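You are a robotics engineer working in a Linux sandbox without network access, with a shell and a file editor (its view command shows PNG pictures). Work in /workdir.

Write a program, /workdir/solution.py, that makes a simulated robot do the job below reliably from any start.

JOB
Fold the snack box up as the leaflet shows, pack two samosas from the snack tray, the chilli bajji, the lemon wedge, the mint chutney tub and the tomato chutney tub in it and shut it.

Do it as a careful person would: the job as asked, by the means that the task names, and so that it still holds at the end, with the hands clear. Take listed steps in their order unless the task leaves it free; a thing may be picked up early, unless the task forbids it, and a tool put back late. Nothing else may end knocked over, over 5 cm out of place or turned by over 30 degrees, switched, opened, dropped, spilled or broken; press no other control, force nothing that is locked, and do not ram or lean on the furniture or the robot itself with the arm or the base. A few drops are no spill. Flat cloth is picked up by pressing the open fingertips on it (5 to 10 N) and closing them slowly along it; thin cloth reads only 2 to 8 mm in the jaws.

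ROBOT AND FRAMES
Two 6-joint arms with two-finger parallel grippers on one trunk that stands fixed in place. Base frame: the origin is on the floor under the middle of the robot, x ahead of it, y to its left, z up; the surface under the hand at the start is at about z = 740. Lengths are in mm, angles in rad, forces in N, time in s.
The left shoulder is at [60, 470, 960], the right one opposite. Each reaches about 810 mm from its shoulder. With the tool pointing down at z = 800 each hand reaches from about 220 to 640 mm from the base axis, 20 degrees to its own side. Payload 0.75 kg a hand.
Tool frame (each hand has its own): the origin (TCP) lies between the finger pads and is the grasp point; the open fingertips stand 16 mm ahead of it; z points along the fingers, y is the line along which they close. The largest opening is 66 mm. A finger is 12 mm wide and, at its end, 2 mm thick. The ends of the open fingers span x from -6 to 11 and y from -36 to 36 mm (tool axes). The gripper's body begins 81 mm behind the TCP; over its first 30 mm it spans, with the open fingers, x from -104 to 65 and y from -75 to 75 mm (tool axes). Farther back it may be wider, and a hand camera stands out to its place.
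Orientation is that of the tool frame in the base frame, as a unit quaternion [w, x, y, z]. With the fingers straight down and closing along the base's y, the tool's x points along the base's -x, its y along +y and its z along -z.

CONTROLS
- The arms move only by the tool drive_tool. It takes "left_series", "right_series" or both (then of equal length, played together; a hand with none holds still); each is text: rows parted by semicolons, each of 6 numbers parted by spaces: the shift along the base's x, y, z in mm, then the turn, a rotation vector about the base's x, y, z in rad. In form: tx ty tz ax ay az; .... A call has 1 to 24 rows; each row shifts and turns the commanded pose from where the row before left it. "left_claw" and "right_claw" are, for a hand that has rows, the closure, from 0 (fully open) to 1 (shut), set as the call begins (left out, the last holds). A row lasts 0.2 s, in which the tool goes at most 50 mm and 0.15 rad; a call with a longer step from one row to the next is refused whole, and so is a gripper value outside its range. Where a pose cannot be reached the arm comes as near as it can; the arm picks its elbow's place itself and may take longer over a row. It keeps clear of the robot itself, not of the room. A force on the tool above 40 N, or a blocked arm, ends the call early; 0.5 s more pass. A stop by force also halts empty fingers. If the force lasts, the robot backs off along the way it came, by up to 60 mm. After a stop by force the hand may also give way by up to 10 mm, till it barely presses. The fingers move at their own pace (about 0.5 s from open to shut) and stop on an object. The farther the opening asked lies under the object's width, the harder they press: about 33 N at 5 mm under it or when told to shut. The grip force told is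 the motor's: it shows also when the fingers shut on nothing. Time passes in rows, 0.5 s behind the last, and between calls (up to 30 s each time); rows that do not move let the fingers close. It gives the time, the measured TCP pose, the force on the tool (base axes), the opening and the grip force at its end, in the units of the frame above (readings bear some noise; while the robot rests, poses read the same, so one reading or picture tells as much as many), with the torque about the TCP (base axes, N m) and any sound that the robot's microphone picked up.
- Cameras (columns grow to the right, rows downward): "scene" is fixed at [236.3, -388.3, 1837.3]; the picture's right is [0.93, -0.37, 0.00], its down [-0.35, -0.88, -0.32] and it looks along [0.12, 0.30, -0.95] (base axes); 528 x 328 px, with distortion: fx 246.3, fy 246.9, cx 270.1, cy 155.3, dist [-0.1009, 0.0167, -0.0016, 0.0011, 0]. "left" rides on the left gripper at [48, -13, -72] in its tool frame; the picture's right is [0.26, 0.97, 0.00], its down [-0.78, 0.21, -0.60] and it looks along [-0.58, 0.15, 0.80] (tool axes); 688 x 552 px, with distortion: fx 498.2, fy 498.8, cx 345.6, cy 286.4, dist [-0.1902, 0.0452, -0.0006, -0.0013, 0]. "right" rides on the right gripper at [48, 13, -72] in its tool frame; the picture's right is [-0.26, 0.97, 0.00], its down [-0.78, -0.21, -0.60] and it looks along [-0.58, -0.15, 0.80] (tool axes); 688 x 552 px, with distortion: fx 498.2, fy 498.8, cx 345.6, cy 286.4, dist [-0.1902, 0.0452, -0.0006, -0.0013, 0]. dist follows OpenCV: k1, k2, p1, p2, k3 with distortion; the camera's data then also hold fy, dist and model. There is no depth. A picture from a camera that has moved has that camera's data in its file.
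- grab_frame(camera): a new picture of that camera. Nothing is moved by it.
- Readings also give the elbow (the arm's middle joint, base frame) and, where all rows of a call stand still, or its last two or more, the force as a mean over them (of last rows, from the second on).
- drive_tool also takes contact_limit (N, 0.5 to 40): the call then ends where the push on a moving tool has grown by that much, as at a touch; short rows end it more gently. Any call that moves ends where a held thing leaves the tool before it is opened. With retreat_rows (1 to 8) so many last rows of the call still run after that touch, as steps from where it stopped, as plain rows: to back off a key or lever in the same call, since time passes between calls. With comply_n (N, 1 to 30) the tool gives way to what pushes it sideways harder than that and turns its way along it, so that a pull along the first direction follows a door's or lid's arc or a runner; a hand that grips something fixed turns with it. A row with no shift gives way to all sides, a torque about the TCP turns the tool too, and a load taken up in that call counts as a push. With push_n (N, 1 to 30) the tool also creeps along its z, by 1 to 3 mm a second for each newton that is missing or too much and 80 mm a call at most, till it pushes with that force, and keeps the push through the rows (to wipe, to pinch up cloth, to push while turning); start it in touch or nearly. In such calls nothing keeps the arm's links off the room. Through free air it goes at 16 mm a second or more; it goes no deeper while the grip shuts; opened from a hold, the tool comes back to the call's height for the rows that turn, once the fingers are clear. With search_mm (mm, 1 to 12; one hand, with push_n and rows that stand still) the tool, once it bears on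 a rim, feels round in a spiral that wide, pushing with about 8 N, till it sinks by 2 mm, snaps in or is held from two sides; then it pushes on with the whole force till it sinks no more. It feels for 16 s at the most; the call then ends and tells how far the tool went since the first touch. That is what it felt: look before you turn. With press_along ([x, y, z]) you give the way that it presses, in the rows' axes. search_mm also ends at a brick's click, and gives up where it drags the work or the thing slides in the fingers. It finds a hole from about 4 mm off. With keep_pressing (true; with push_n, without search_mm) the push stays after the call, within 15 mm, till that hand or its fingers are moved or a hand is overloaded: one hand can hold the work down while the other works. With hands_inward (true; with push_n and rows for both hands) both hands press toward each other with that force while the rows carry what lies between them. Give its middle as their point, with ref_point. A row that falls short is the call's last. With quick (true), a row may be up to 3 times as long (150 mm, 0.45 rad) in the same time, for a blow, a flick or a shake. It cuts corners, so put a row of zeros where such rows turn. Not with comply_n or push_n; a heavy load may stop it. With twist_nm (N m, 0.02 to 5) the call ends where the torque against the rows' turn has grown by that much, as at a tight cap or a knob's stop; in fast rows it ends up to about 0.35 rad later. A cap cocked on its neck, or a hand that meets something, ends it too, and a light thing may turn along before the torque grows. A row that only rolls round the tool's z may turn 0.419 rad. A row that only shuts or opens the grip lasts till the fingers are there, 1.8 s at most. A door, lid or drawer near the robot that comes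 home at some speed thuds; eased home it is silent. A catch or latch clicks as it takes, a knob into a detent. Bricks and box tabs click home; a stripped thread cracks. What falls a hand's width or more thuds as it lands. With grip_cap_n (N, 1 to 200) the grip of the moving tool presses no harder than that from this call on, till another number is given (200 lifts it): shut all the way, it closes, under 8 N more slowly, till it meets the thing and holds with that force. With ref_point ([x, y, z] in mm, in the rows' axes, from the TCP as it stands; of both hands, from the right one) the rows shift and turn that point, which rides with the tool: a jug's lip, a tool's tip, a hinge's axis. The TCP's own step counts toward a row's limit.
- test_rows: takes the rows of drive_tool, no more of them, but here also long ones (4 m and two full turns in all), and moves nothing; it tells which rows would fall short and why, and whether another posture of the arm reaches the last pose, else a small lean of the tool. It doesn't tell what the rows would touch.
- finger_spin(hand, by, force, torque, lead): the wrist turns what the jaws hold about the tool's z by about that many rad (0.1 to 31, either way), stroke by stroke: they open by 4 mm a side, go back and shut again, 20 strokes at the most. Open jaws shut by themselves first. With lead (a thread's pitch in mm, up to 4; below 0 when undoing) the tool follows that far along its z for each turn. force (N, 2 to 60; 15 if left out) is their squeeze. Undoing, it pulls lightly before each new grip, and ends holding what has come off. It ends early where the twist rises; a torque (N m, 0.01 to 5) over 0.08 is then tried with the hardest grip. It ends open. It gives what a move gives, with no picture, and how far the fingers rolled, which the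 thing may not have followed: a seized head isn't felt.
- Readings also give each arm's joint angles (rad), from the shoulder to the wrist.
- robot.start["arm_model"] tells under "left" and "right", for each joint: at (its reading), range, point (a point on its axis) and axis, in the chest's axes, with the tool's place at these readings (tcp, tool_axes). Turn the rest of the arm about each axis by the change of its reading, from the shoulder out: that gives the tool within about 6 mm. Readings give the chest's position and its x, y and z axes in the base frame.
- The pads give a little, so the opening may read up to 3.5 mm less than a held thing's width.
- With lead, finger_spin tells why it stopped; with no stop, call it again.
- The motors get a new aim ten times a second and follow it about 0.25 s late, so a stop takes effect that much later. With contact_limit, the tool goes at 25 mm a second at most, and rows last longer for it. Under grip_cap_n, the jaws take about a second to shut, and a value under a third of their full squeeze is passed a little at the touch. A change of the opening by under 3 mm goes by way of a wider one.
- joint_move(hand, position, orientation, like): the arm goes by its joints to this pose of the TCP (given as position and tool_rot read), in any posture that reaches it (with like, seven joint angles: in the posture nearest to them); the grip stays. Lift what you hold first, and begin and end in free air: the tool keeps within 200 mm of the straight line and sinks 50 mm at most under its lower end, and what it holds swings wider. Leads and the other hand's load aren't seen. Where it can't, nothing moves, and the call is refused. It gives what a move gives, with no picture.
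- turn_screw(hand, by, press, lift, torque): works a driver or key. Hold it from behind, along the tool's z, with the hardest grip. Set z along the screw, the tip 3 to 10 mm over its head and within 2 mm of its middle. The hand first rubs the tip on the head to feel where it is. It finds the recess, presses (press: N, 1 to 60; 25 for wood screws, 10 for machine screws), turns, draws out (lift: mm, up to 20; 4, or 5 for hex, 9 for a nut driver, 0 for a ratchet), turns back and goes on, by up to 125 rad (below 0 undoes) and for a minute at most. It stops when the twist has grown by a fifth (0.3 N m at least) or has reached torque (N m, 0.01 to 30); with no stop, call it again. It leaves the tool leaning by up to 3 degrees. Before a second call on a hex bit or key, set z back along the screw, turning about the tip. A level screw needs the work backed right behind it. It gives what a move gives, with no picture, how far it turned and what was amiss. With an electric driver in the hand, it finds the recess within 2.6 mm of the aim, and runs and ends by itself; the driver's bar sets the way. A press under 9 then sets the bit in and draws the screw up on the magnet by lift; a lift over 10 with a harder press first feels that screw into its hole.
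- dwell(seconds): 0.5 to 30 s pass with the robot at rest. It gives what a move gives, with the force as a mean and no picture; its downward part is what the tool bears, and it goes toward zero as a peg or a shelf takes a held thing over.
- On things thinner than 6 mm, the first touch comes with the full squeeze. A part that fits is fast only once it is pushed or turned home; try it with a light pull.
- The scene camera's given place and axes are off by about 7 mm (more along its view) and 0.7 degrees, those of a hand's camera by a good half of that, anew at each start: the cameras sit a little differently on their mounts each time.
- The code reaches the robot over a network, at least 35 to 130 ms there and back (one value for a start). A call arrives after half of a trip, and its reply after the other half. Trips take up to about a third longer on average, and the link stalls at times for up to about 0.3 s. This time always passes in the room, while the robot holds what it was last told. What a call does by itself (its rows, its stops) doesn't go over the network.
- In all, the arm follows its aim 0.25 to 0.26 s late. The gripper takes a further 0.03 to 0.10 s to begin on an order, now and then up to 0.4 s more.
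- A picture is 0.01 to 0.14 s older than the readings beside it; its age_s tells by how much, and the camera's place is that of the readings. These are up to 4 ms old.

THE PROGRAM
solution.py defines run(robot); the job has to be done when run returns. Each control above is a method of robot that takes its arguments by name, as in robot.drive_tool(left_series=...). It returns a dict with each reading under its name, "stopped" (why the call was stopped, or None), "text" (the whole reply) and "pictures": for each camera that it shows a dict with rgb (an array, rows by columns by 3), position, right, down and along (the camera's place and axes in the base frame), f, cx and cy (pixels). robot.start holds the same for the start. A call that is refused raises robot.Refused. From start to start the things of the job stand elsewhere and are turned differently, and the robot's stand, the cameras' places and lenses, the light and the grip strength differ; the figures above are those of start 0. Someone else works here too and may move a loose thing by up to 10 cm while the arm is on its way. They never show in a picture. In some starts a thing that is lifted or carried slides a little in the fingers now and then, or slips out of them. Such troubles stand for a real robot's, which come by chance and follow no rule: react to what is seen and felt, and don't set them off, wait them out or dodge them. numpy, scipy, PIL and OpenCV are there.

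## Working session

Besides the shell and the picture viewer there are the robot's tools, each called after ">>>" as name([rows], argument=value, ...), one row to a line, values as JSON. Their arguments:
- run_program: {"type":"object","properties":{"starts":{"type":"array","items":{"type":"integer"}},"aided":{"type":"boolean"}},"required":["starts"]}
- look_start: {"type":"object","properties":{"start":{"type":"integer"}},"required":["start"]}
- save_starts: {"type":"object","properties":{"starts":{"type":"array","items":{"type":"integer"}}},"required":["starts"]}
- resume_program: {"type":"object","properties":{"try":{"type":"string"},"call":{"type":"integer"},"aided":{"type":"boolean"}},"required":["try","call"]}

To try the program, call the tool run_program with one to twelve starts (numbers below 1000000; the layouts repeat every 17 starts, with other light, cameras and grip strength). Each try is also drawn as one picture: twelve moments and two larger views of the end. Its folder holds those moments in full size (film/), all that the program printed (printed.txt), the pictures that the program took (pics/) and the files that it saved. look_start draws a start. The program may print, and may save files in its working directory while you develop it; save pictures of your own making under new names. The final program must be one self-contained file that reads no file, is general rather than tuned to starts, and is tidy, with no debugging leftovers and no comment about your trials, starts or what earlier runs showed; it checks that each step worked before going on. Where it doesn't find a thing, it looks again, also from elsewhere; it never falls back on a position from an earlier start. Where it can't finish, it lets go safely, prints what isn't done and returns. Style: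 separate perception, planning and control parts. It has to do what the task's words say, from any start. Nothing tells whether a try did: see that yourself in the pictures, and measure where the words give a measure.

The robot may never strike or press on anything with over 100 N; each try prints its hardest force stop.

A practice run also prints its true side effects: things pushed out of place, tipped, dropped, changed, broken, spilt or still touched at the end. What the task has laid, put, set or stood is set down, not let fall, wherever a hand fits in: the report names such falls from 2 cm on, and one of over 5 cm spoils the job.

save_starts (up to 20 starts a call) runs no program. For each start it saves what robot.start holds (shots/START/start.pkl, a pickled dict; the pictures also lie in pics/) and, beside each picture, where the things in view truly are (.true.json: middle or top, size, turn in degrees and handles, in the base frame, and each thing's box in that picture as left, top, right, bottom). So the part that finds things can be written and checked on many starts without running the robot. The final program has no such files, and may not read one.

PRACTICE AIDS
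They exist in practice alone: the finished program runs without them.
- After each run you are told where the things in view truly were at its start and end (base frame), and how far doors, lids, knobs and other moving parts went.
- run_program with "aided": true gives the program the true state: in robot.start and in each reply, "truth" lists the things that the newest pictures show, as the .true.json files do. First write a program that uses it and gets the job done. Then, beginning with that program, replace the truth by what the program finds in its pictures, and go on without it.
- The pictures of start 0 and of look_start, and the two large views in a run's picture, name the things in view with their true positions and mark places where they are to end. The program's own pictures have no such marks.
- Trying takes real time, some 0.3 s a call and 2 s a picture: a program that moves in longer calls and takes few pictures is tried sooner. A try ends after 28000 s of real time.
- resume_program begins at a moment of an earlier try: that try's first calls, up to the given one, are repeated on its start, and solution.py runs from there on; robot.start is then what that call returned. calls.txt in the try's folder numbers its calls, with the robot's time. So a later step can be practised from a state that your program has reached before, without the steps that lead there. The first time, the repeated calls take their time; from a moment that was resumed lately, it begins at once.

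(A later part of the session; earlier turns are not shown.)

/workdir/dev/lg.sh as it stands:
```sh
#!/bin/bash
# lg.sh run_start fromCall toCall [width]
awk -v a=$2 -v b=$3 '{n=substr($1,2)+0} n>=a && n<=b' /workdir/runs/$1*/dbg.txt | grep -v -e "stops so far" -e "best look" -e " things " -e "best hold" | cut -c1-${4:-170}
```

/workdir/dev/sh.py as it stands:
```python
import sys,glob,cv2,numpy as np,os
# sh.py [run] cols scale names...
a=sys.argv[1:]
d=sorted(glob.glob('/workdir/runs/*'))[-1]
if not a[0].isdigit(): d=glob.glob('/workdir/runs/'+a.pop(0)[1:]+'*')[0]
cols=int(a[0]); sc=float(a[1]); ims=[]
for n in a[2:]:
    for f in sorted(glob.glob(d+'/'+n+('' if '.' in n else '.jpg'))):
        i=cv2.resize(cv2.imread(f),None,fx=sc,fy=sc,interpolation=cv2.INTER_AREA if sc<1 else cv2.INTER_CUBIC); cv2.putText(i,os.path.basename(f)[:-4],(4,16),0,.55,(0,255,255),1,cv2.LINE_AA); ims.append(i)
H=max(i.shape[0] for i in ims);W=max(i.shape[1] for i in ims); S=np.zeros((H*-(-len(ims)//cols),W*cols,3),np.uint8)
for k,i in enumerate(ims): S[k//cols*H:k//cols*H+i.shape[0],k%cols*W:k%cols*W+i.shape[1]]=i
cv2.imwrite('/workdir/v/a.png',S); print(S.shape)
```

```bash
cd /workdir; sed -n 85,460p src/b_perception.py
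```

```text
class World:
    """A Kalman filter over the box, its creases, the arms' errors and the cameras' mounts."""

    LOCAL = vec(0.8, 0.8, 0.8, 0.003, 0.003, 0.003)     # what the arm model leaves unexplained

    def __init__(self, scene_picture):
        self.scene = given_camera_pose(scene_picture)
        self.forget()

    def forget(self):
        spreads = {"box": [300, 300, 3], "scene": [7, 7, 10, 0.012, 0.012, 0.012]}
        for hand in HANDS:
            spreads[hand, "joints"] = rad([1, 1, 1, 2.5, 2.5, 3])
            spreads[hand, "stand"] = [1.5, 1.5, 1.2, 0.002, 0.002, 0.002]
            spreads[hand, "local"] = self.LOCAL
            spreads[hand, "mount"] = [3.5, 3.5, 3.5, 0.005, 0.005, 0.005]
        spreads.update({name: [1e-4] for name in CREASES})
        self.at, first = {}, 0
        for key, spread in spreads.items():
            self.at[key] = slice(first, first + len(spread))
            first += len(spread)
        self.x = np.zeros(first)
        self.P = np.diag(np.concatenate(list(spreads.values())) ** 2)
        self.last_seen_from = {}
        self.locked = set()             # creases that the tabs hold fast

    # ---- what the state says ---------------------------------------------------------

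    def _nudge(self, key):
        v = self.x[self.at[key]]
        return frame(rot(v[3:]), v[:3])

    def _stand(self, hand):
        middle = frame(p=(420, 0, TABLE_Z))
        return middle @ self._nudge((hand, "stand")) @ inverse(middle)

    def box(self):
        x, y, yaw = self.x[self.at["box"]]
        return frame(rot_z(yaw), (x, y, TABLE_Z))

    def angle(self, name):
        return self.x[self.at[name]][0]

    def angles(self):
        return {name: self.angle(name) for name in CREASES}

    def frames(self, **angles):
        """The panels' frames; some creases may be given other angles."""
        return panel_frames(self.box(), {**self.angles(), **angles})

    def spread(self, key):
        return np.sqrt(np.diag(self.P)[self.at[key]])

    def tool(self, hand, q):
        """Where the tool truly is when the joints read q."""
        return (self._stand(hand) @ forward(hand, q + self.x[self.at[hand, "joints"]])
                @ self._nudge((hand, "local")))

    def readings_for(self, hand, T):
        """What the joints read when the tool truly is at T (None out of reach)."""
        q = joints_for(hand, inverse(self._stand(hand)) @ T @ inverse(self._nudge((hand, "local"))))
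        return None if q is None else q - self.x[self.at[hand, "joints"]]

    def mount(self, hand):
        v, nominal = self.x[self.at[hand, "mount"]], nominal_mount(hand)
        return frame(rot(v[3:]) @ nominal[:3, :3], nominal[:3, 3] + v[:3])

    def camera(self, view):
        if view.camera == "scene":
            v = self.x[self.at["scene"]]
            return frame(rot(v[3:]) @ self.scene[:3, :3], self.scene[:3, 3] + v[:3])
        return self.tool(view.camera, view.q) @ self.mount(view.camera)

    # ---- changes that the robot knows of ---------------------------------------------

    def assume(self, key, value, spread):
        at = self.at[key]
        self.x[at] = value
        self.P[at, :] = 0
        self.P[:, at] = 0
        self.P[at, at] = np.diag(np.atleast_1d(spread) ** 2.0)

    def put_box(self, T, spread):
        self.assume("box", [*T[:2, 3], yaw_of(T)], spread)

    @contextmanager
    def supposing(self, box=None, **angles):
        """For a while, take the box or some of its creases to be elsewhere."""
        state = self.x.copy()
        if box is not None:
            self.x[self.at["box"]] = [*box[:2, 3], yaw_of(box)]
        for name, angle in angles.items():
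            self.x[self.at[name]] = angle
        try:
            yield
        finally:
            self.x = state

    def loosen(self, key, spread):
        self.P[self.at[key], self.at[key]] += np.diag(np.atleast_1d(spread) ** 2.0)

    def jostle(self):
        """The box has been handled: it and its loose panels may have shifted a little."""
        self.loosen("box", [1.5, 1.5, 0.008])
        for name in set(CREASES) - self.locked:
            self.loosen(name, rad(1.5 if 0.1 < abs(self.angle(name)) else 0.3))

    def _arm_moved(self, view):
        T, before = forward(view.camera, view.q), self.last_seen_from.get(view.camera)
        self.last_seen_from[view.camera] = T
        if before is not None:
            shift, turn = step_between(before, T)
            keep = 0.95 * np.exp(-np.linalg.norm(shift) / 200 - np.linalg.norm(turn))
            at = self.at[view.camera, "local"]
            self.x[at] *= keep
            self.P[at, :] *= keep
            self.P[:, at] *= keep
            self.loosen((view.camera, "local"), self.LOCAL * np.sqrt(1 - keep ** 2))

    # ---- derivatives -----------------------------------------------------------------

    def _camera_jacobian(self, view, points, gradient):
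        """Change of gradient . (point as the camera sees it) with each state."""
        J = np.zeros((len(points), len(self.x)))

        def rigid(key, centre, axes):
            J[:, self.at[key]] = -np.c_[gradient @ axes, np.cross(points - centre, gradient) @ axes]

        eye = self.camera(view)[:3, 3]
        if view.camera == "scene":
            rigid("scene", eye, np.eye(3))
            return J
        hand = view.camera
        tool, joints, axes = arm_chain(hand, view.q + self.x[self.at[hand, "joints"]])
        rigid((hand, "stand"), vec(420, 0, TABLE_Z), np.eye(3))
        rigid((hand, "local"), tool[:3, 3], tool[:3, :3])
        rigid((hand, "mount"), eye, tool[:3, :3])
        J[:, self.at[hand, "joints"]] = -np.array(
            [np.cross(points - p, gradient) @ a for p, a in zip(joints, axes)]).T
        return J

    def _box_jacobian(self, frames, panels, points, gradient):
        J = np.zeros((len(points), len(self.x)))
        J[:, self.at["box"]] = np.c_[gradient[:, :2],
                                     np.cross(points - frames["floor"][:3, 3], gradient)[:, 2]]
        for name in set(panels):
            rows = panels == name
            for crease in lineage(name):
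                T, panel = frames[crease], PANELS[crease]
                J[rows, self.at[crease].start] = (
                    np.cross(points[rows] - apply(T, panel.pivot), gradient[rows])
                    @ (T[:3, :3] @ panel.axis))
        return J

    # ---- fitting edges ---------------------------------------------------------------

    def _fit(self, measure, widest, guess=0.0):
        """Iterated update from edge searches; gives the last search and which points agree."""
        x0, P0 = self.x.copy(), self.P.copy()
        self.x = x0 + guess
        found = None
        for reach in [r for r in (60, 40, 26, 16, 10, 6, 4) if r <= widest]:
            found = measure(P0, reach)
            if found is None:
                self.x = x0
                return None, None
            J, places, heights, noise, weight = (found[k] for k in
                                                 ("J", "places", "heights", "noise", "weight"))
            start = self.x.copy()
            for tolerance in (reach / 2, reach / 4, reach / 6):
                miss = places - (J @ (self.x - start))[:, None]
                scale = np.maximum(noise, tolerance)[:, None]
                belief = heights / (1 + (miss / scale) ** 2)
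                pick = belief.argmax(1)[:, None]
                w = weight * np.take_along_axis(belief, pick, 1)[:, 0] / scale[:, 0] ** 2
                target = np.take_along_axis(places, pick, 1)[:, 0] + J @ (start - x0)
                P = np.linalg.solve(np.eye(len(x0)) + P0 @ (J.T * w) @ J, P0)
                self.x = x0 + P @ (J.T @ (w * target))
        self.P = (P + P.T) / 2
        miss = abs(places - (J @ (self.x - start))[:, None])
        return found, ((miss < 2 * noise[:, None]) & (heights > 0.3)).any(1)

    @staticmethod
    def _across(view, Q, along, outward):
        """Pixels of edge points (camera frame), outward normals and their gradients."""
        uv = view.lens.pixels(Q)
        tangent = view.lens.pixels(Q + 0.3 * along) - uv
        normal = np.c_[-tangent[:, 1], tangent[:, 0]]
        normal /= np.maximum(np.linalg.norm(normal, axis=1, keepdims=True), 1e-9)
        side = (normal * (view.lens.pixels(Q + 0.3 * outward) - uv)).sum(1)
        normal *= np.where(side < 0, -1, 1)[:, None]
        gradient = np.array([((view.lens.pixels(Q + 0.1 * e) - uv) * normal).sum(1) / 0.1
                             for e in np.eye(3)]).T
        return uv, normal, gradient

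    def see_fingers(self, views):
        """Find a camera's place on its hand from the open fingers' outlines; gives the share seen.

        In the mean of several pictures the fingers stay sharp and what lies behind them evens out.
        """
        view, hand, light = views[0], views[0].camera, np.mean([view.light for view in views], 0)
        points, along, into = finger_edges(OPEN)

        def measure(_, reach):
            C = self.mount(hand)
            R = C[:3, :3]
            uv, normal, gradient = self._across(view, apply(inverse(C), points), along @ R, -into @ R)
            line = uv[:, None] + np.arange(-reach, reach + 1)[None, :, None] * normal[:, None]
            profile = sample(light, line)
            darkest = np.percentile(sample(light, uv), 10)
            response = np.gradient(profile, axis=1) * (np.roll(profile, 3, 1) < darkest + 0.7)
            places, heights = strongest_steps(response, 3)
            gradient = gradient @ R.T
            J = np.zeros((len(points), len(self.x)))
            J[:, self.at[hand, "mount"]] = -np.c_[gradient, np.cross(points - C[:3, 3], gradient)]
            return dict(J=J, places=places, heights=np.clip(heights / 0.1 - 0.3, 0, 1),
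                        noise=np.full(len(points), 0.6), weight=np.full(len(points), 0.3))

        dark = np.clip(light - np.percentile(light, 8), 0, 0.6)

        def contrast(shift):
            Q = apply(inverse(shifted(self.mount(hand), shift)), [points, points + 0.3 * into])
            edge, inside = view.lens.pixels(Q)
            step = 12 * (inside - edge) / np.linalg.norm(inside - edge, axis=1, keepdims=True)
            return (sample(dark, edge - step) - sample(dark, edge + step)).sum()

        guess = np.zeros(len(self.x))
        guess[self.at[hand, "mount"]][:3] = max(product(range(-12, 13, 2), repeat=3), key=contrast)
        _, agree = self._fit(measure, 26, guess)
        return agree.mean()

    def covered(self, view):
        """Mask of the part of a picture that the robot itself covers."""
        if view.camera == "scene":
            return view.hidden
        mask = np.zeros(view.light.shape, np.uint8)
        to_camera = inverse(self.mount(view.camera))
        for s in (-1, 1):
            corners = FINGER * [1, s, 1] + [0, s * view.opening / 2, 0]
            pairs = (corners[:, None] + corners[None]).reshape(-1, 3) / 2
            uv = view.lens.pixels(apply(to_camera, pairs))
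            cv2.fillConvexPoly(mask, cv2.convexHull(np.clip(uv, -2000, 2000).astype(np.int32)), 1)
        return cv2.dilate(mask, np.ones((9, 9)))

    def _box_edges(self, view, frames):
        """The edges that this view should show, each on the face turned to the camera."""
        C = self.camera(view)
        eye = C[:3, 3]
        points, outward, along = (np.zeros((len(EDGE_PANEL), 3)) for _ in range(3))
        facing = np.zeros(len(EDGE_PANEL))
        for name, T in frames.items():
            rows = EDGE_PANEL == name
            count = rows.sum()
            height = apply(inverse(T), eye)[2] - CARD / 2
            points[rows] = apply(T, np.c_[EDGE_PLACE[rows], np.full(count, CARD * (height > 0))])
            outward[rows] = np.c_[EDGE_OUT[rows], np.zeros(count)] @ T[:3, :3].T
            along[rows] = np.cross(T[:3, 2], outward[rows])
            facing[rows] = abs(height) / np.linalg.norm(points[rows] - eye, axis=1)
        Q = apply(inverse(C), points)
        ok = view.lens.shows(Q) & (facing > 0.12)
        ok[ok] = ray_hits(frames, eye, (points - 0.3 * outward - eye)[ok]).min(0) > 1 - 2 / Q[ok, 2]
        if not ok.any():
            return None
        R = C[:3, :3]
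        uv, normal, gradient = self._across(view, Q[ok], along[ok] @ R, outward[ok] @ R)
        per_mm = view.lens.focal[0] / Q[ok, 2]
        beyond = view.lens.rays(uv + normal * np.where(EDGE_CREASED[ok], 1.2 * per_mm, 3 * per_mm + 1)[:, None])
        on_card = np.isfinite(ray_hits(frames, eye, beyond @ R.T).min(0))
        further = view.lens.rays(uv + normal * 6 * per_mm[:, None])
        keep = ~EDGE_CREASED[ok] | ~(on_card | np.isfinite(ray_hits(frames, eye, further @ R.T).min(0)))
        edges = dict(panels=EDGE_PANEL[ok], points=points[ok], uv=uv, normal=normal,
                     gradient=gradient @ R.T, on_card=on_card, weight=EDGE_WEIGHT[ok],
                     noise=np.hypot(0.4, np.where(on_card | EDGE_CREASED[ok], 0.8, 0.4) * per_mm))
        return {key: value[keep] for key, value in edges.items()} if keep.any() else None

    def see_box(self, *views, states=({},)):
        """Update from pictures; of several states of the creases, take on the one they bear out.

        Tells whether the pictures agree with the model.
        """
        for view in views:
            if view.camera != "scene":
                self._arm_moved(view)
        x0, P0, tried = self.x, self.P, []
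        for state in states:
            self.x, self.P = x0.copy(), P0.copy()
            for name, angle in state.items():
                self.assume(name, angle, rad(5))
            sightings = [self._fit_box(view) for view in views]
            score = sum(one.support() for one in sightings) - sum(map(self._misplaced, views)) / 60
            tried.append((score, sightings, self.x, self.P))
        _, sightings, self.x, self.P = max(tried, key=lambda one: one[0])
        for view, sighting in zip(views, sightings):  # trace
            trace("look", view, sighting)
        return not any(sighting.fails() for sighting in sightings)

    def _misplaced(self, view):
        """The area, in square mm, in which the model and the picture differ on what is card."""
        C, step = self.camera(view), 8
        pixels = np.mgrid[4:view.lens.size[0]:step, 4:view.lens.size[1]:step].reshape(2, -1).T
        pixels = pixels[sample(view.hidden | self.covered(view), pixels, 0) == 0]
        on_card = np.isfinite(ray_hits(self.frames(), C[:3, 3], view.lens.rays(pixels) @ C[:3, :3].T).min(0))
        tan = sample(view.tan, pixels, 0)
        looks_card = tan > np.median(tan[on_card] if on_card.any() else tan) - 0.17
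        return (on_card != looks_card).sum() * (step * (C[2, 3] - TABLE_Z) / view.lens.focal[0]) ** 2

    def _fit_box(self, view):
        """Fit the box's edges, unless they disagree with the model; gives a Sighting."""
        hidden = view.hidden | self.covered(view)

        def measure(P0, reach):
            frames = self.frames()
            e = self._box_edges(view, frames)
            if e is None:
                return None
            J = (self._camera_jacobian(view, e["points"], e["gradient"])
                 + self._box_jacobian(frames, e["panels"], e["points"], e["gradient"]))
            offsets = np.arange(-reach, reach + 1)
            line = e["uv"][:, None] + offsets[None, :, None] * e["normal"][:, None]
            free = (sample(hidden, line, 0) == 0) & (line > 1).all(2) & (line < view.lens.size - 2).all(2)
            tan_drop = -np.gradient(sample(view.tan, line), axis=1) / 0.06
            light_step = abs(np.gradient(sample(view.light, line), axis=1)) / 0.05
            response = np.where(e["on_card"][:, None], light_step * (reach <= 6), tan_drop)
            expected = np.sqrt(((J @ P0) * J).sum(1))
            response *= free & (abs(offsets) <= 3.5 * expected[:, None] + 4)
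            places, heights = strongest_steps(response, 3)
            e.update(J=J, places=places, heights=np.clip(heights - 0.4, 0, 1),
                     weight=e["weight"] * np.where(e["on_card"], 0.3, 1),
                     clear=free[:, max(0, reach - 3):reach + 4].all(1))
            return e

        x0, P0, tried = self.x.copy(), self.P.copy(), []
        loose = np.zeros(len(x0), bool)
        for key in ["box"] + CREASES:
            loose[self.at[key]] = True
        doubt = np.sqrt(np.diag(P0)) * loose
        doubt[self.at["box"]] += [2, 2, 0.008]
        draws = np.random.default_rng(0).normal(size=(4, len(x0)))
        for widen, guess in [(0, 0.0), (2.5, 0.0)] + [(2.5, 1.5 * doubt * draw) for draw in draws]:
            self.x, self.P = x0.copy(), P0 + np.diag((widen * doubt) ** 2)
            sighting = Sighting(*self._fit(measure, 10 if view.camera == "scene" else 60, guess))
            tried.append((sighting.share() - 0.08 * (widen > 0), self.x, self.P, sighting))
            if sighting.share() > 0.75 or sighting.sought() < 12:
                break
        _, self.x, self.P, sighting = max(tried, key=lambda one: one[0])
        if sighting.share() < 0.55:
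            self.x, self.P = x0, P0
        return sighting


class Sighting:
    """Which of the box's edge points a picture should show, and which it does."""

    def __init__(self, edges, agree):
        self.edges, self.agree = edges, agree

    def _count(self, panel, only_found):
        if self.edges is None:
            return 0
        rows = self.edges["clear"] & (~self.edges["on_card"] if panel is None
                                      else self.edges["panels"] == panel)
        return int((rows & (self.agree | (not only_found))).sum())

    def sought(self, panel=None):
        return self._count(panel, False)

    def share(self, panel=None):
        return self._count(panel, True) / (self.sought(panel) + 1)

    def support(self):
        return 3 * self._count(None, True) - 2 * self.sought()

    def fails(self):
        return self.sought() >= 20 and self.share() < 0.55
```

```bash
cd /workdir; bash dev/lg.sh 066_start25 135 160 150 | tail -14; echo; bash dev/lg.sh 066_start25 335 420 150 | grep -v "^\[[0-9]*\] best" | tail -42; echo;  bash dev/lg.sh 066_start32 176 202 150| grep -v "^\[[0-9]*\] best"
```

```text
[135] look l 134/143 at 390 19 88 err -1.7 2.2 0.3  | 
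[136] best take hold of the box room 23 cost 0.25
[138] look l 37/39 at 390 18 88 err -2.1 2.0 0.4  | 
[142] pinch r [-68.  99.  21.] lag [0.2 0.2 0.5] ex [-1.  1.  1.] w 2.0 sq 33
[144] under l [159.   1.  22.] lag [ 1.1 -1.4  0.6] ex [2. 1. 3.] w 66.0 sq 0
[145] hold r [-69.  97.  20.] lag [ 1.  -0.5  1. ] ex [  2.   1. -20.] w 2.0 sq 33
[147] lifted l [35. -0. 41.] lag [-7.9  0.2 -1.9] ex [  1.  -2. -12.] w 65.9 sq 0
[156] look l 118/125 at 393 20 87 err -0.1 2.1 -0.4 f=53 top=10 inner=3 side+=83 | inner=20 top=56 f=49 Rside=86
[157] TROUBLE the front wall has not gone over

[354]    ! stopped (right hand): the held thing left the tool; the commanded pose is now the measured one
[355]    ! stopped (right hand): the held thing left the tool; the commanded pose is now the measured one
[356]    ! stopped in row 1 (right hand): the held thing left the tool; the commanded pose is now the measured one
[357]    ! stopped (right hand): the held thing left the tool; the commanded pose is now the measured one
[358]    ! stopped (right hand): the held thing left the tool; the commanded pose is now the measured one
[361]    ! stopped in row 2 (right hand): the held thing left the tool; the commanded pose is now the measured one
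[362]    ! stopped (right hand): the held thing left the tool; the commanded pose is now the measured one
[363]    ! stopped (right hand): the held thing left the tool; the commanded pose is now the measured one
[364]    ! stopped (right hand): the held thing left the tool; the commanded pose is now the measured one
[365]    ! stopped (right hand): the held thing left the tool; the commanded pose is now the measured one
[367] level r [-245.  -75.  129.] lag [ -0.9   5.4 -10.7] ex [ 1. -1. -4.] w 17.7 sq 0
[369] squeezed r [-245.  -74.  130.] lag [ -0.4   5.  -11.6] ex [ 2. -2. -5.] w 7.4 sq 0
[373] look r 119/145 at 392 32 87 err -3.9 1.4 -0.5 b=41 wing-=89 | flap=-6
[373] TROUBLE the wing- stands at only 89 degrees
[384] look l 92/104 at 391 32 87 err -3.9 1.9 -0.2  | Rwing=100 Lwing=91
[384] look r 114/132 at 391 32 87 err -3.9 1.9 -0.2  | 
[386] hold l [-19.   1.   3.] lag [-1.4 -1.4  1.1] ex [ -0.  -0. -26.] w 0.1 sq 26
[388] look r 117/140 at 391 33 87 err -3.7 1.8 0.8 flap=-2 | 
[393] over r [-237.  -76.  127.] lag [-0.7 -2.5  1.6] ex [-1.  3.  1.] w 35.7 sq 0
[394]    ! stopped in row 1 (right hand): the held thing left the tool; the commanded pose is now the measured one
[395]    ! stopped (right hand): the held thing left the tool; the commanded pose is now the measured one
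[396]    ! stopped (right hand): the held thing left the tool; the commanded pose is now the measured one
[397]    ! stopped (right hand): the held thing left the tool; the commanded pose is now the measured one
[398]    ! stopped (right hand): the held thing left the tool; the commanded pose is now the measured one
[399]    ! stopped in row 1 (right hand): the held thing left the tool; the commanded pose is now the measured one
[400]    ! stopped (right hand): the held thing left the tool; the commanded pose is now the measured one
[401]    ! stopped (right hand): the held thing left the tool; the commanded pose is now the measured one
[402]    ! stopped (right hand): the held thing left the tool; the commanded pose is now the measured one
[403]    ! stopped (right hand): the held thing left the tool; the commanded pose is now the measured one
[404]    ! stopped in row 2 (right hand): the held thing left the tool; the commanded pose is now the measured one
[405]    ! stopped (right hand): the held thing left the tool; the commanded pose is now the measured one
[406]    ! stopped (right hand): the held thing left the tool; the commanded pose is now the measured one
[407]    ! stopped (right hand): the held thing left the tool; the commanded pose is now the measured one
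[408]    ! stopped (right hand): the held thing left the tool; the commanded pose is now the measured one
[409]    ! stopped in row 1 (right hand): the held thing left the tool; the commanded pose is now the measured one
[410]    ! stopped (right hand): the held thing left the tool; the commanded pose is now the measured one
[411]    ! stopped (right hand): the held thing left the tool; the commanded pose is now the measured one
[412]    ! stopped (right hand): the held thing left the tool; the commanded pose is now the measured one
[413]    ! stopped (right hand): the held thing left the tool; the commanded pose is now the measured one
[413] TROUBLE an arm was held up (stopped in row 1 (right hand): the held thing left the tool; the commanded pose is now the measured one)
[414]    ! stopped in row 1 (right hand): the held thing left the tool; the commanded pose is now the measured one
[415]    ! stopped (right hand): the held thing left the tool; the commanded pose is now the measured one

[176] doubled l [84.  0. 22.] lag [-0.5  0.2 -4.3] ex [-2. -2. -5.] w 21.1 sq 27
[178] doubled l [85.  0. 22.] lag [-1.4  0.2 -4.4] ex [ -2.  -2. -10.] w 18.9 sq 27
[180] doubled l [89. -1. 22.] lag [-4.1  0.9 -4.2] ex [ -3.  -2. -10.] w 10.5 sq 19
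[182] eased l [89. -1. 21.] lag [ 0.3 -0.1 -3.5] ex [ -1.  -1. -15.] w 10.5 sq 19
[184] eased l [89. -1. 21.] lag [ 0.3 -0.1 -3.3] ex [ -1.  -1. -15.] w 10.5 sq 19
[186]    ! heard: click, click
[186] eased l [89. -1. 21.] lag [ 0.3 -0.1 -3.2] ex [ -0.  -1. -15.] w 10.0 sq 19
[191] look l 51/94 at 385 19 88 err -0.8 0.8 0.4 f=90 top=79 inner=100 | Rside=90 Lside=90 top=80 f=90 inner=99
[191] TROUBLE the box does not look as expected
```

```bash
cd /workdir; bash dev/lg.sh 066_start25 318 354 130 | grep -v "^\[[0-9]*\] best" ; for r in 26 27 28 24 31 32 21 18 33; do echo "$r: left-tool stops $(grep -c 'left the tool' runs/066_start$r/dbg.txt)"; grep -e squeezed -e "wing.=" runs/066_start$r/dbg.txt | awk '/squeezed/{s=$0; getline; print substr(s,1,95) "  >>" substr($0,index($0,"err")+16,70)}' ; done; python dev/sh.py r066_start32 1 1 191; cp v/a.png v/b.png; python dev/sh.py r066_start25 1 1 156; python -c "
import cv2,numpy as np
cv2.imwrite('v/a.png',np.hstack([cv2.imread('v/b.png'),cv2.imread('v/a.png')]))"
```

```text
[319] over r [-234.   79.  131.] lag [-0.5 -1.   0.6] ex [ 0. -4.  0.] w 36.2 sq 1
[321] level r [-238.   71.  126.] lag [-0.1 -2.2  1.8] ex [-0. -0.  1.] w 20.5 sq 4
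[322]    ! stopped in row 1 (right hand): the held thing left the tool; the commanded pose is now the measured one
[323]    ! stopped (right hand): the held thing left the tool; the commanded pose is now the measured one
[324]    ! stopped (right hand): the held thing left the tool; the commanded pose is now the measured one
[328] squeezed r [-238.   71.  127.] lag [-0.4 -2.   0.5] ex [-1.  1. -0.] w 8.3 sq 4
[332] look r 133/150 at 384 22 94 err -5.3 0.8 -0.0 b=37 bear+=87 wing+=98 | b=36 flap=1
[336] pinch r [-255. -123.  122.] lag [ 1.1 -0.1  1.8] ex [-0.  1.  1.] w 1.6 sq 32
[337] pinch r [-243.  -69.  138.] lag [ 1.3 -0.2  1.2] ex [ 0.  0. -1.] w 2.1 sq 33
[345] look r 119/146 at 384 22 94 err -5.3 1.7 0.3 f=91 b=39 lid=-5 wing-=78 | flap=-9
[350] over r [-242.  -77.  123.] lag [ 0.2 -1.1  0.3] ex [ 1.  1. -0.] w 36.1 sq 1
[351]    ! stopped in row 1 (right hand): the held thing left the tool; the commanded pose is now the measured one
[352]    ! stopped (right hand): the held thing left the tool; the commanded pose is now the measured one
[353]    ! stopped (right hand): the held thing left the tool; the commanded pose is now the measured one
[354]    ! stopped (right hand): the held thing left the tool; the commanded pose is now the measured one
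26: left-tool stops 14
[405] squeezed r [-239.   70.  125.] lag [-0.9 -0.5  0.7] ex [ 0. -1.  0.] w 8.4 sq 4  >>1 bear+=86 wing+=96 wing-=1 | flap=-3 b=36
[434] squeezed r [-248.  -72.  120.] lag [ 2.4  2.6 -1.2] ex [ 1.  1. -1.] w 9.5 sq 4  >> fear+=77 fear-=90 wing-=89 | 
[469] squeezed r [-244.  -70.  121.] lag [-1.4  0.8 -2.3] ex [-0. -0. -0.] w 9.2 sq 4  >> top=95 wing-=95 | b=35
27: left-tool stops 4
[293] squeezed r [-240.   72.  125.] lag [ 0.3 -2.7  0.9] ex [ 2. -2. -2.] w 9.6 sq 5  >>1 b=34 lid=3 flap=-5 wing+=92 wing-=2 | b=34 flap=-7
[323] squeezed r [-249.  -73.  119.] lag [ 1.5  3.7 -2.7] ex [ 0.  2. -1.] w 10.2 sq 5  >>.3 b=36 bear+=85 wing+=94 wing-=89 | flap=-7
[355] squeezed r [-247.  -72.  120.] lag [ 1.5  2.5 -1. ] ex [ 1.  0. -1.] w 8.9 sq 4  >>5 wing-=95 | 
28: left-tool stops 2
[358] squeezed r [-238.   72.  126.] lag [-1.6 -3.2  0.6] ex [-1. -1.  1.] w 9.3 sq 5  >> b=34 lid=3 flap=-3 wing+=88 | b=36 flap=-8
[385] squeezed r [-245.   68.  120.] lag [0.9 1.3 0.6] ex [ 1. -0. -0.] w 9.0 sq 3  >> flap=-5 wing+=95 | b=34
[412] squeezed r [-249.  -72.  119.] lag [ 2.5  2.8 -1.9] ex [ 2. -0. -1.] w 9.8 sq 4  >> lid=-1 wing+=98 wing-=93 | b=33
24: left-tool stops 12
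[355] squeezed r [-234.   70.  131.] lag [-1.5 -0.5 -1. ] ex [-1.  0.  0.] w 9.2 sq 4  >>1 lid=3 flap=-5 wing+=98 | flap=-8 b=32
[390] squeezed r [-244.  -71.  125.] lag [ 2.   1.8 -1.6] ex [ 1. -0. -0.] w 9.3 sq 4  >>0 b=33 lid=5 flap=-7 wing+=96 wing-=96 | flap=-8 b=31
31: left-tool stops 2
[368] squeezed r [-239.   68.  126.] lag [-0.8  0.9 -0.3] ex [-1.  1. -1.] w 9.6 sq 4  >> flap=-6 wing+=100 wing-=2 | b=35 flap=-8
[394] squeezed r [-247.  -70.  120.] lag [ 1.7  1.1 -0.1] ex [-0.  2. -1.] w 9.2 sq 3  >>1 lid=-2 flap=-8 wing-=94 | flap=-8
32: left-tool stops 6
[321] squeezed r [-236.   69.  129.] lag [-0.1  0.5  0.2] ex [ 1. -1. -1.] w 8.5 sq 3  >> wing+=102 | flap=1 b=32
[351] squeezed r [-242.  -70.  126.] lag [ 1.1  0.9 -1.2] ex [ 0.  0. -0.] w 9.4 sq 4  >> b=36 lid=3 wing-=95 | flap=-3
21: left-tool stops 7
[321] squeezed r [-240.   71.  124.] lag [-1.  -2.1  0.1] ex [ 1. -2. -0.] w 8.6 sq 3  >>1 b=36 flap=-3 wing+=94 | b=36 flap=-6
[345] squeezed r [-248.  -72.  120.] lag [ 2.2  2.7 -1.5] ex [ 0.  1. -0.] w 9.6 sq 5  >>.8 b=36 lid=0 wing-=98 | 
18: left-tool stops 3
[355] squeezed r [-241.   70.  123.] lag [-1.1 -1.4 -0.7] ex [ 1. -2. -1.] w 10.2 sq 4  >>6 wing+=95 | b=37 flap=-8
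[381] squeezed r [-249.  -71.  117.] lag [2. 2. 0.] ex [-0.  2. -0.] w 9.8 sq 5  >>0 flap=-4 bear+=87 wing-=95 | b=35 flap=-8
33: left-tool stops 1
[336] squeezed r [-236.   69.  128.] lag [ 0.3 -0.2  1.1] ex [ 2. -1. -1.] w 8.8 sq 4  >>3 f=95 top=87 inner=87 b=30 fear+=92 wing+=103 wing-=3 | flap=-6 b=30
[365] squeezed r [-246.  -73.  122.] lag [ 2.8  3.6 -1.1] ex [ 1.  1. -0.] w 8.0 sq 5  >>8 f=110 inner=93 b=38 lid=0 fear+=89 wing+=104 fear-=84 wing-=97 | fla
(552, 688, 3)
(552, 688, 3)
```

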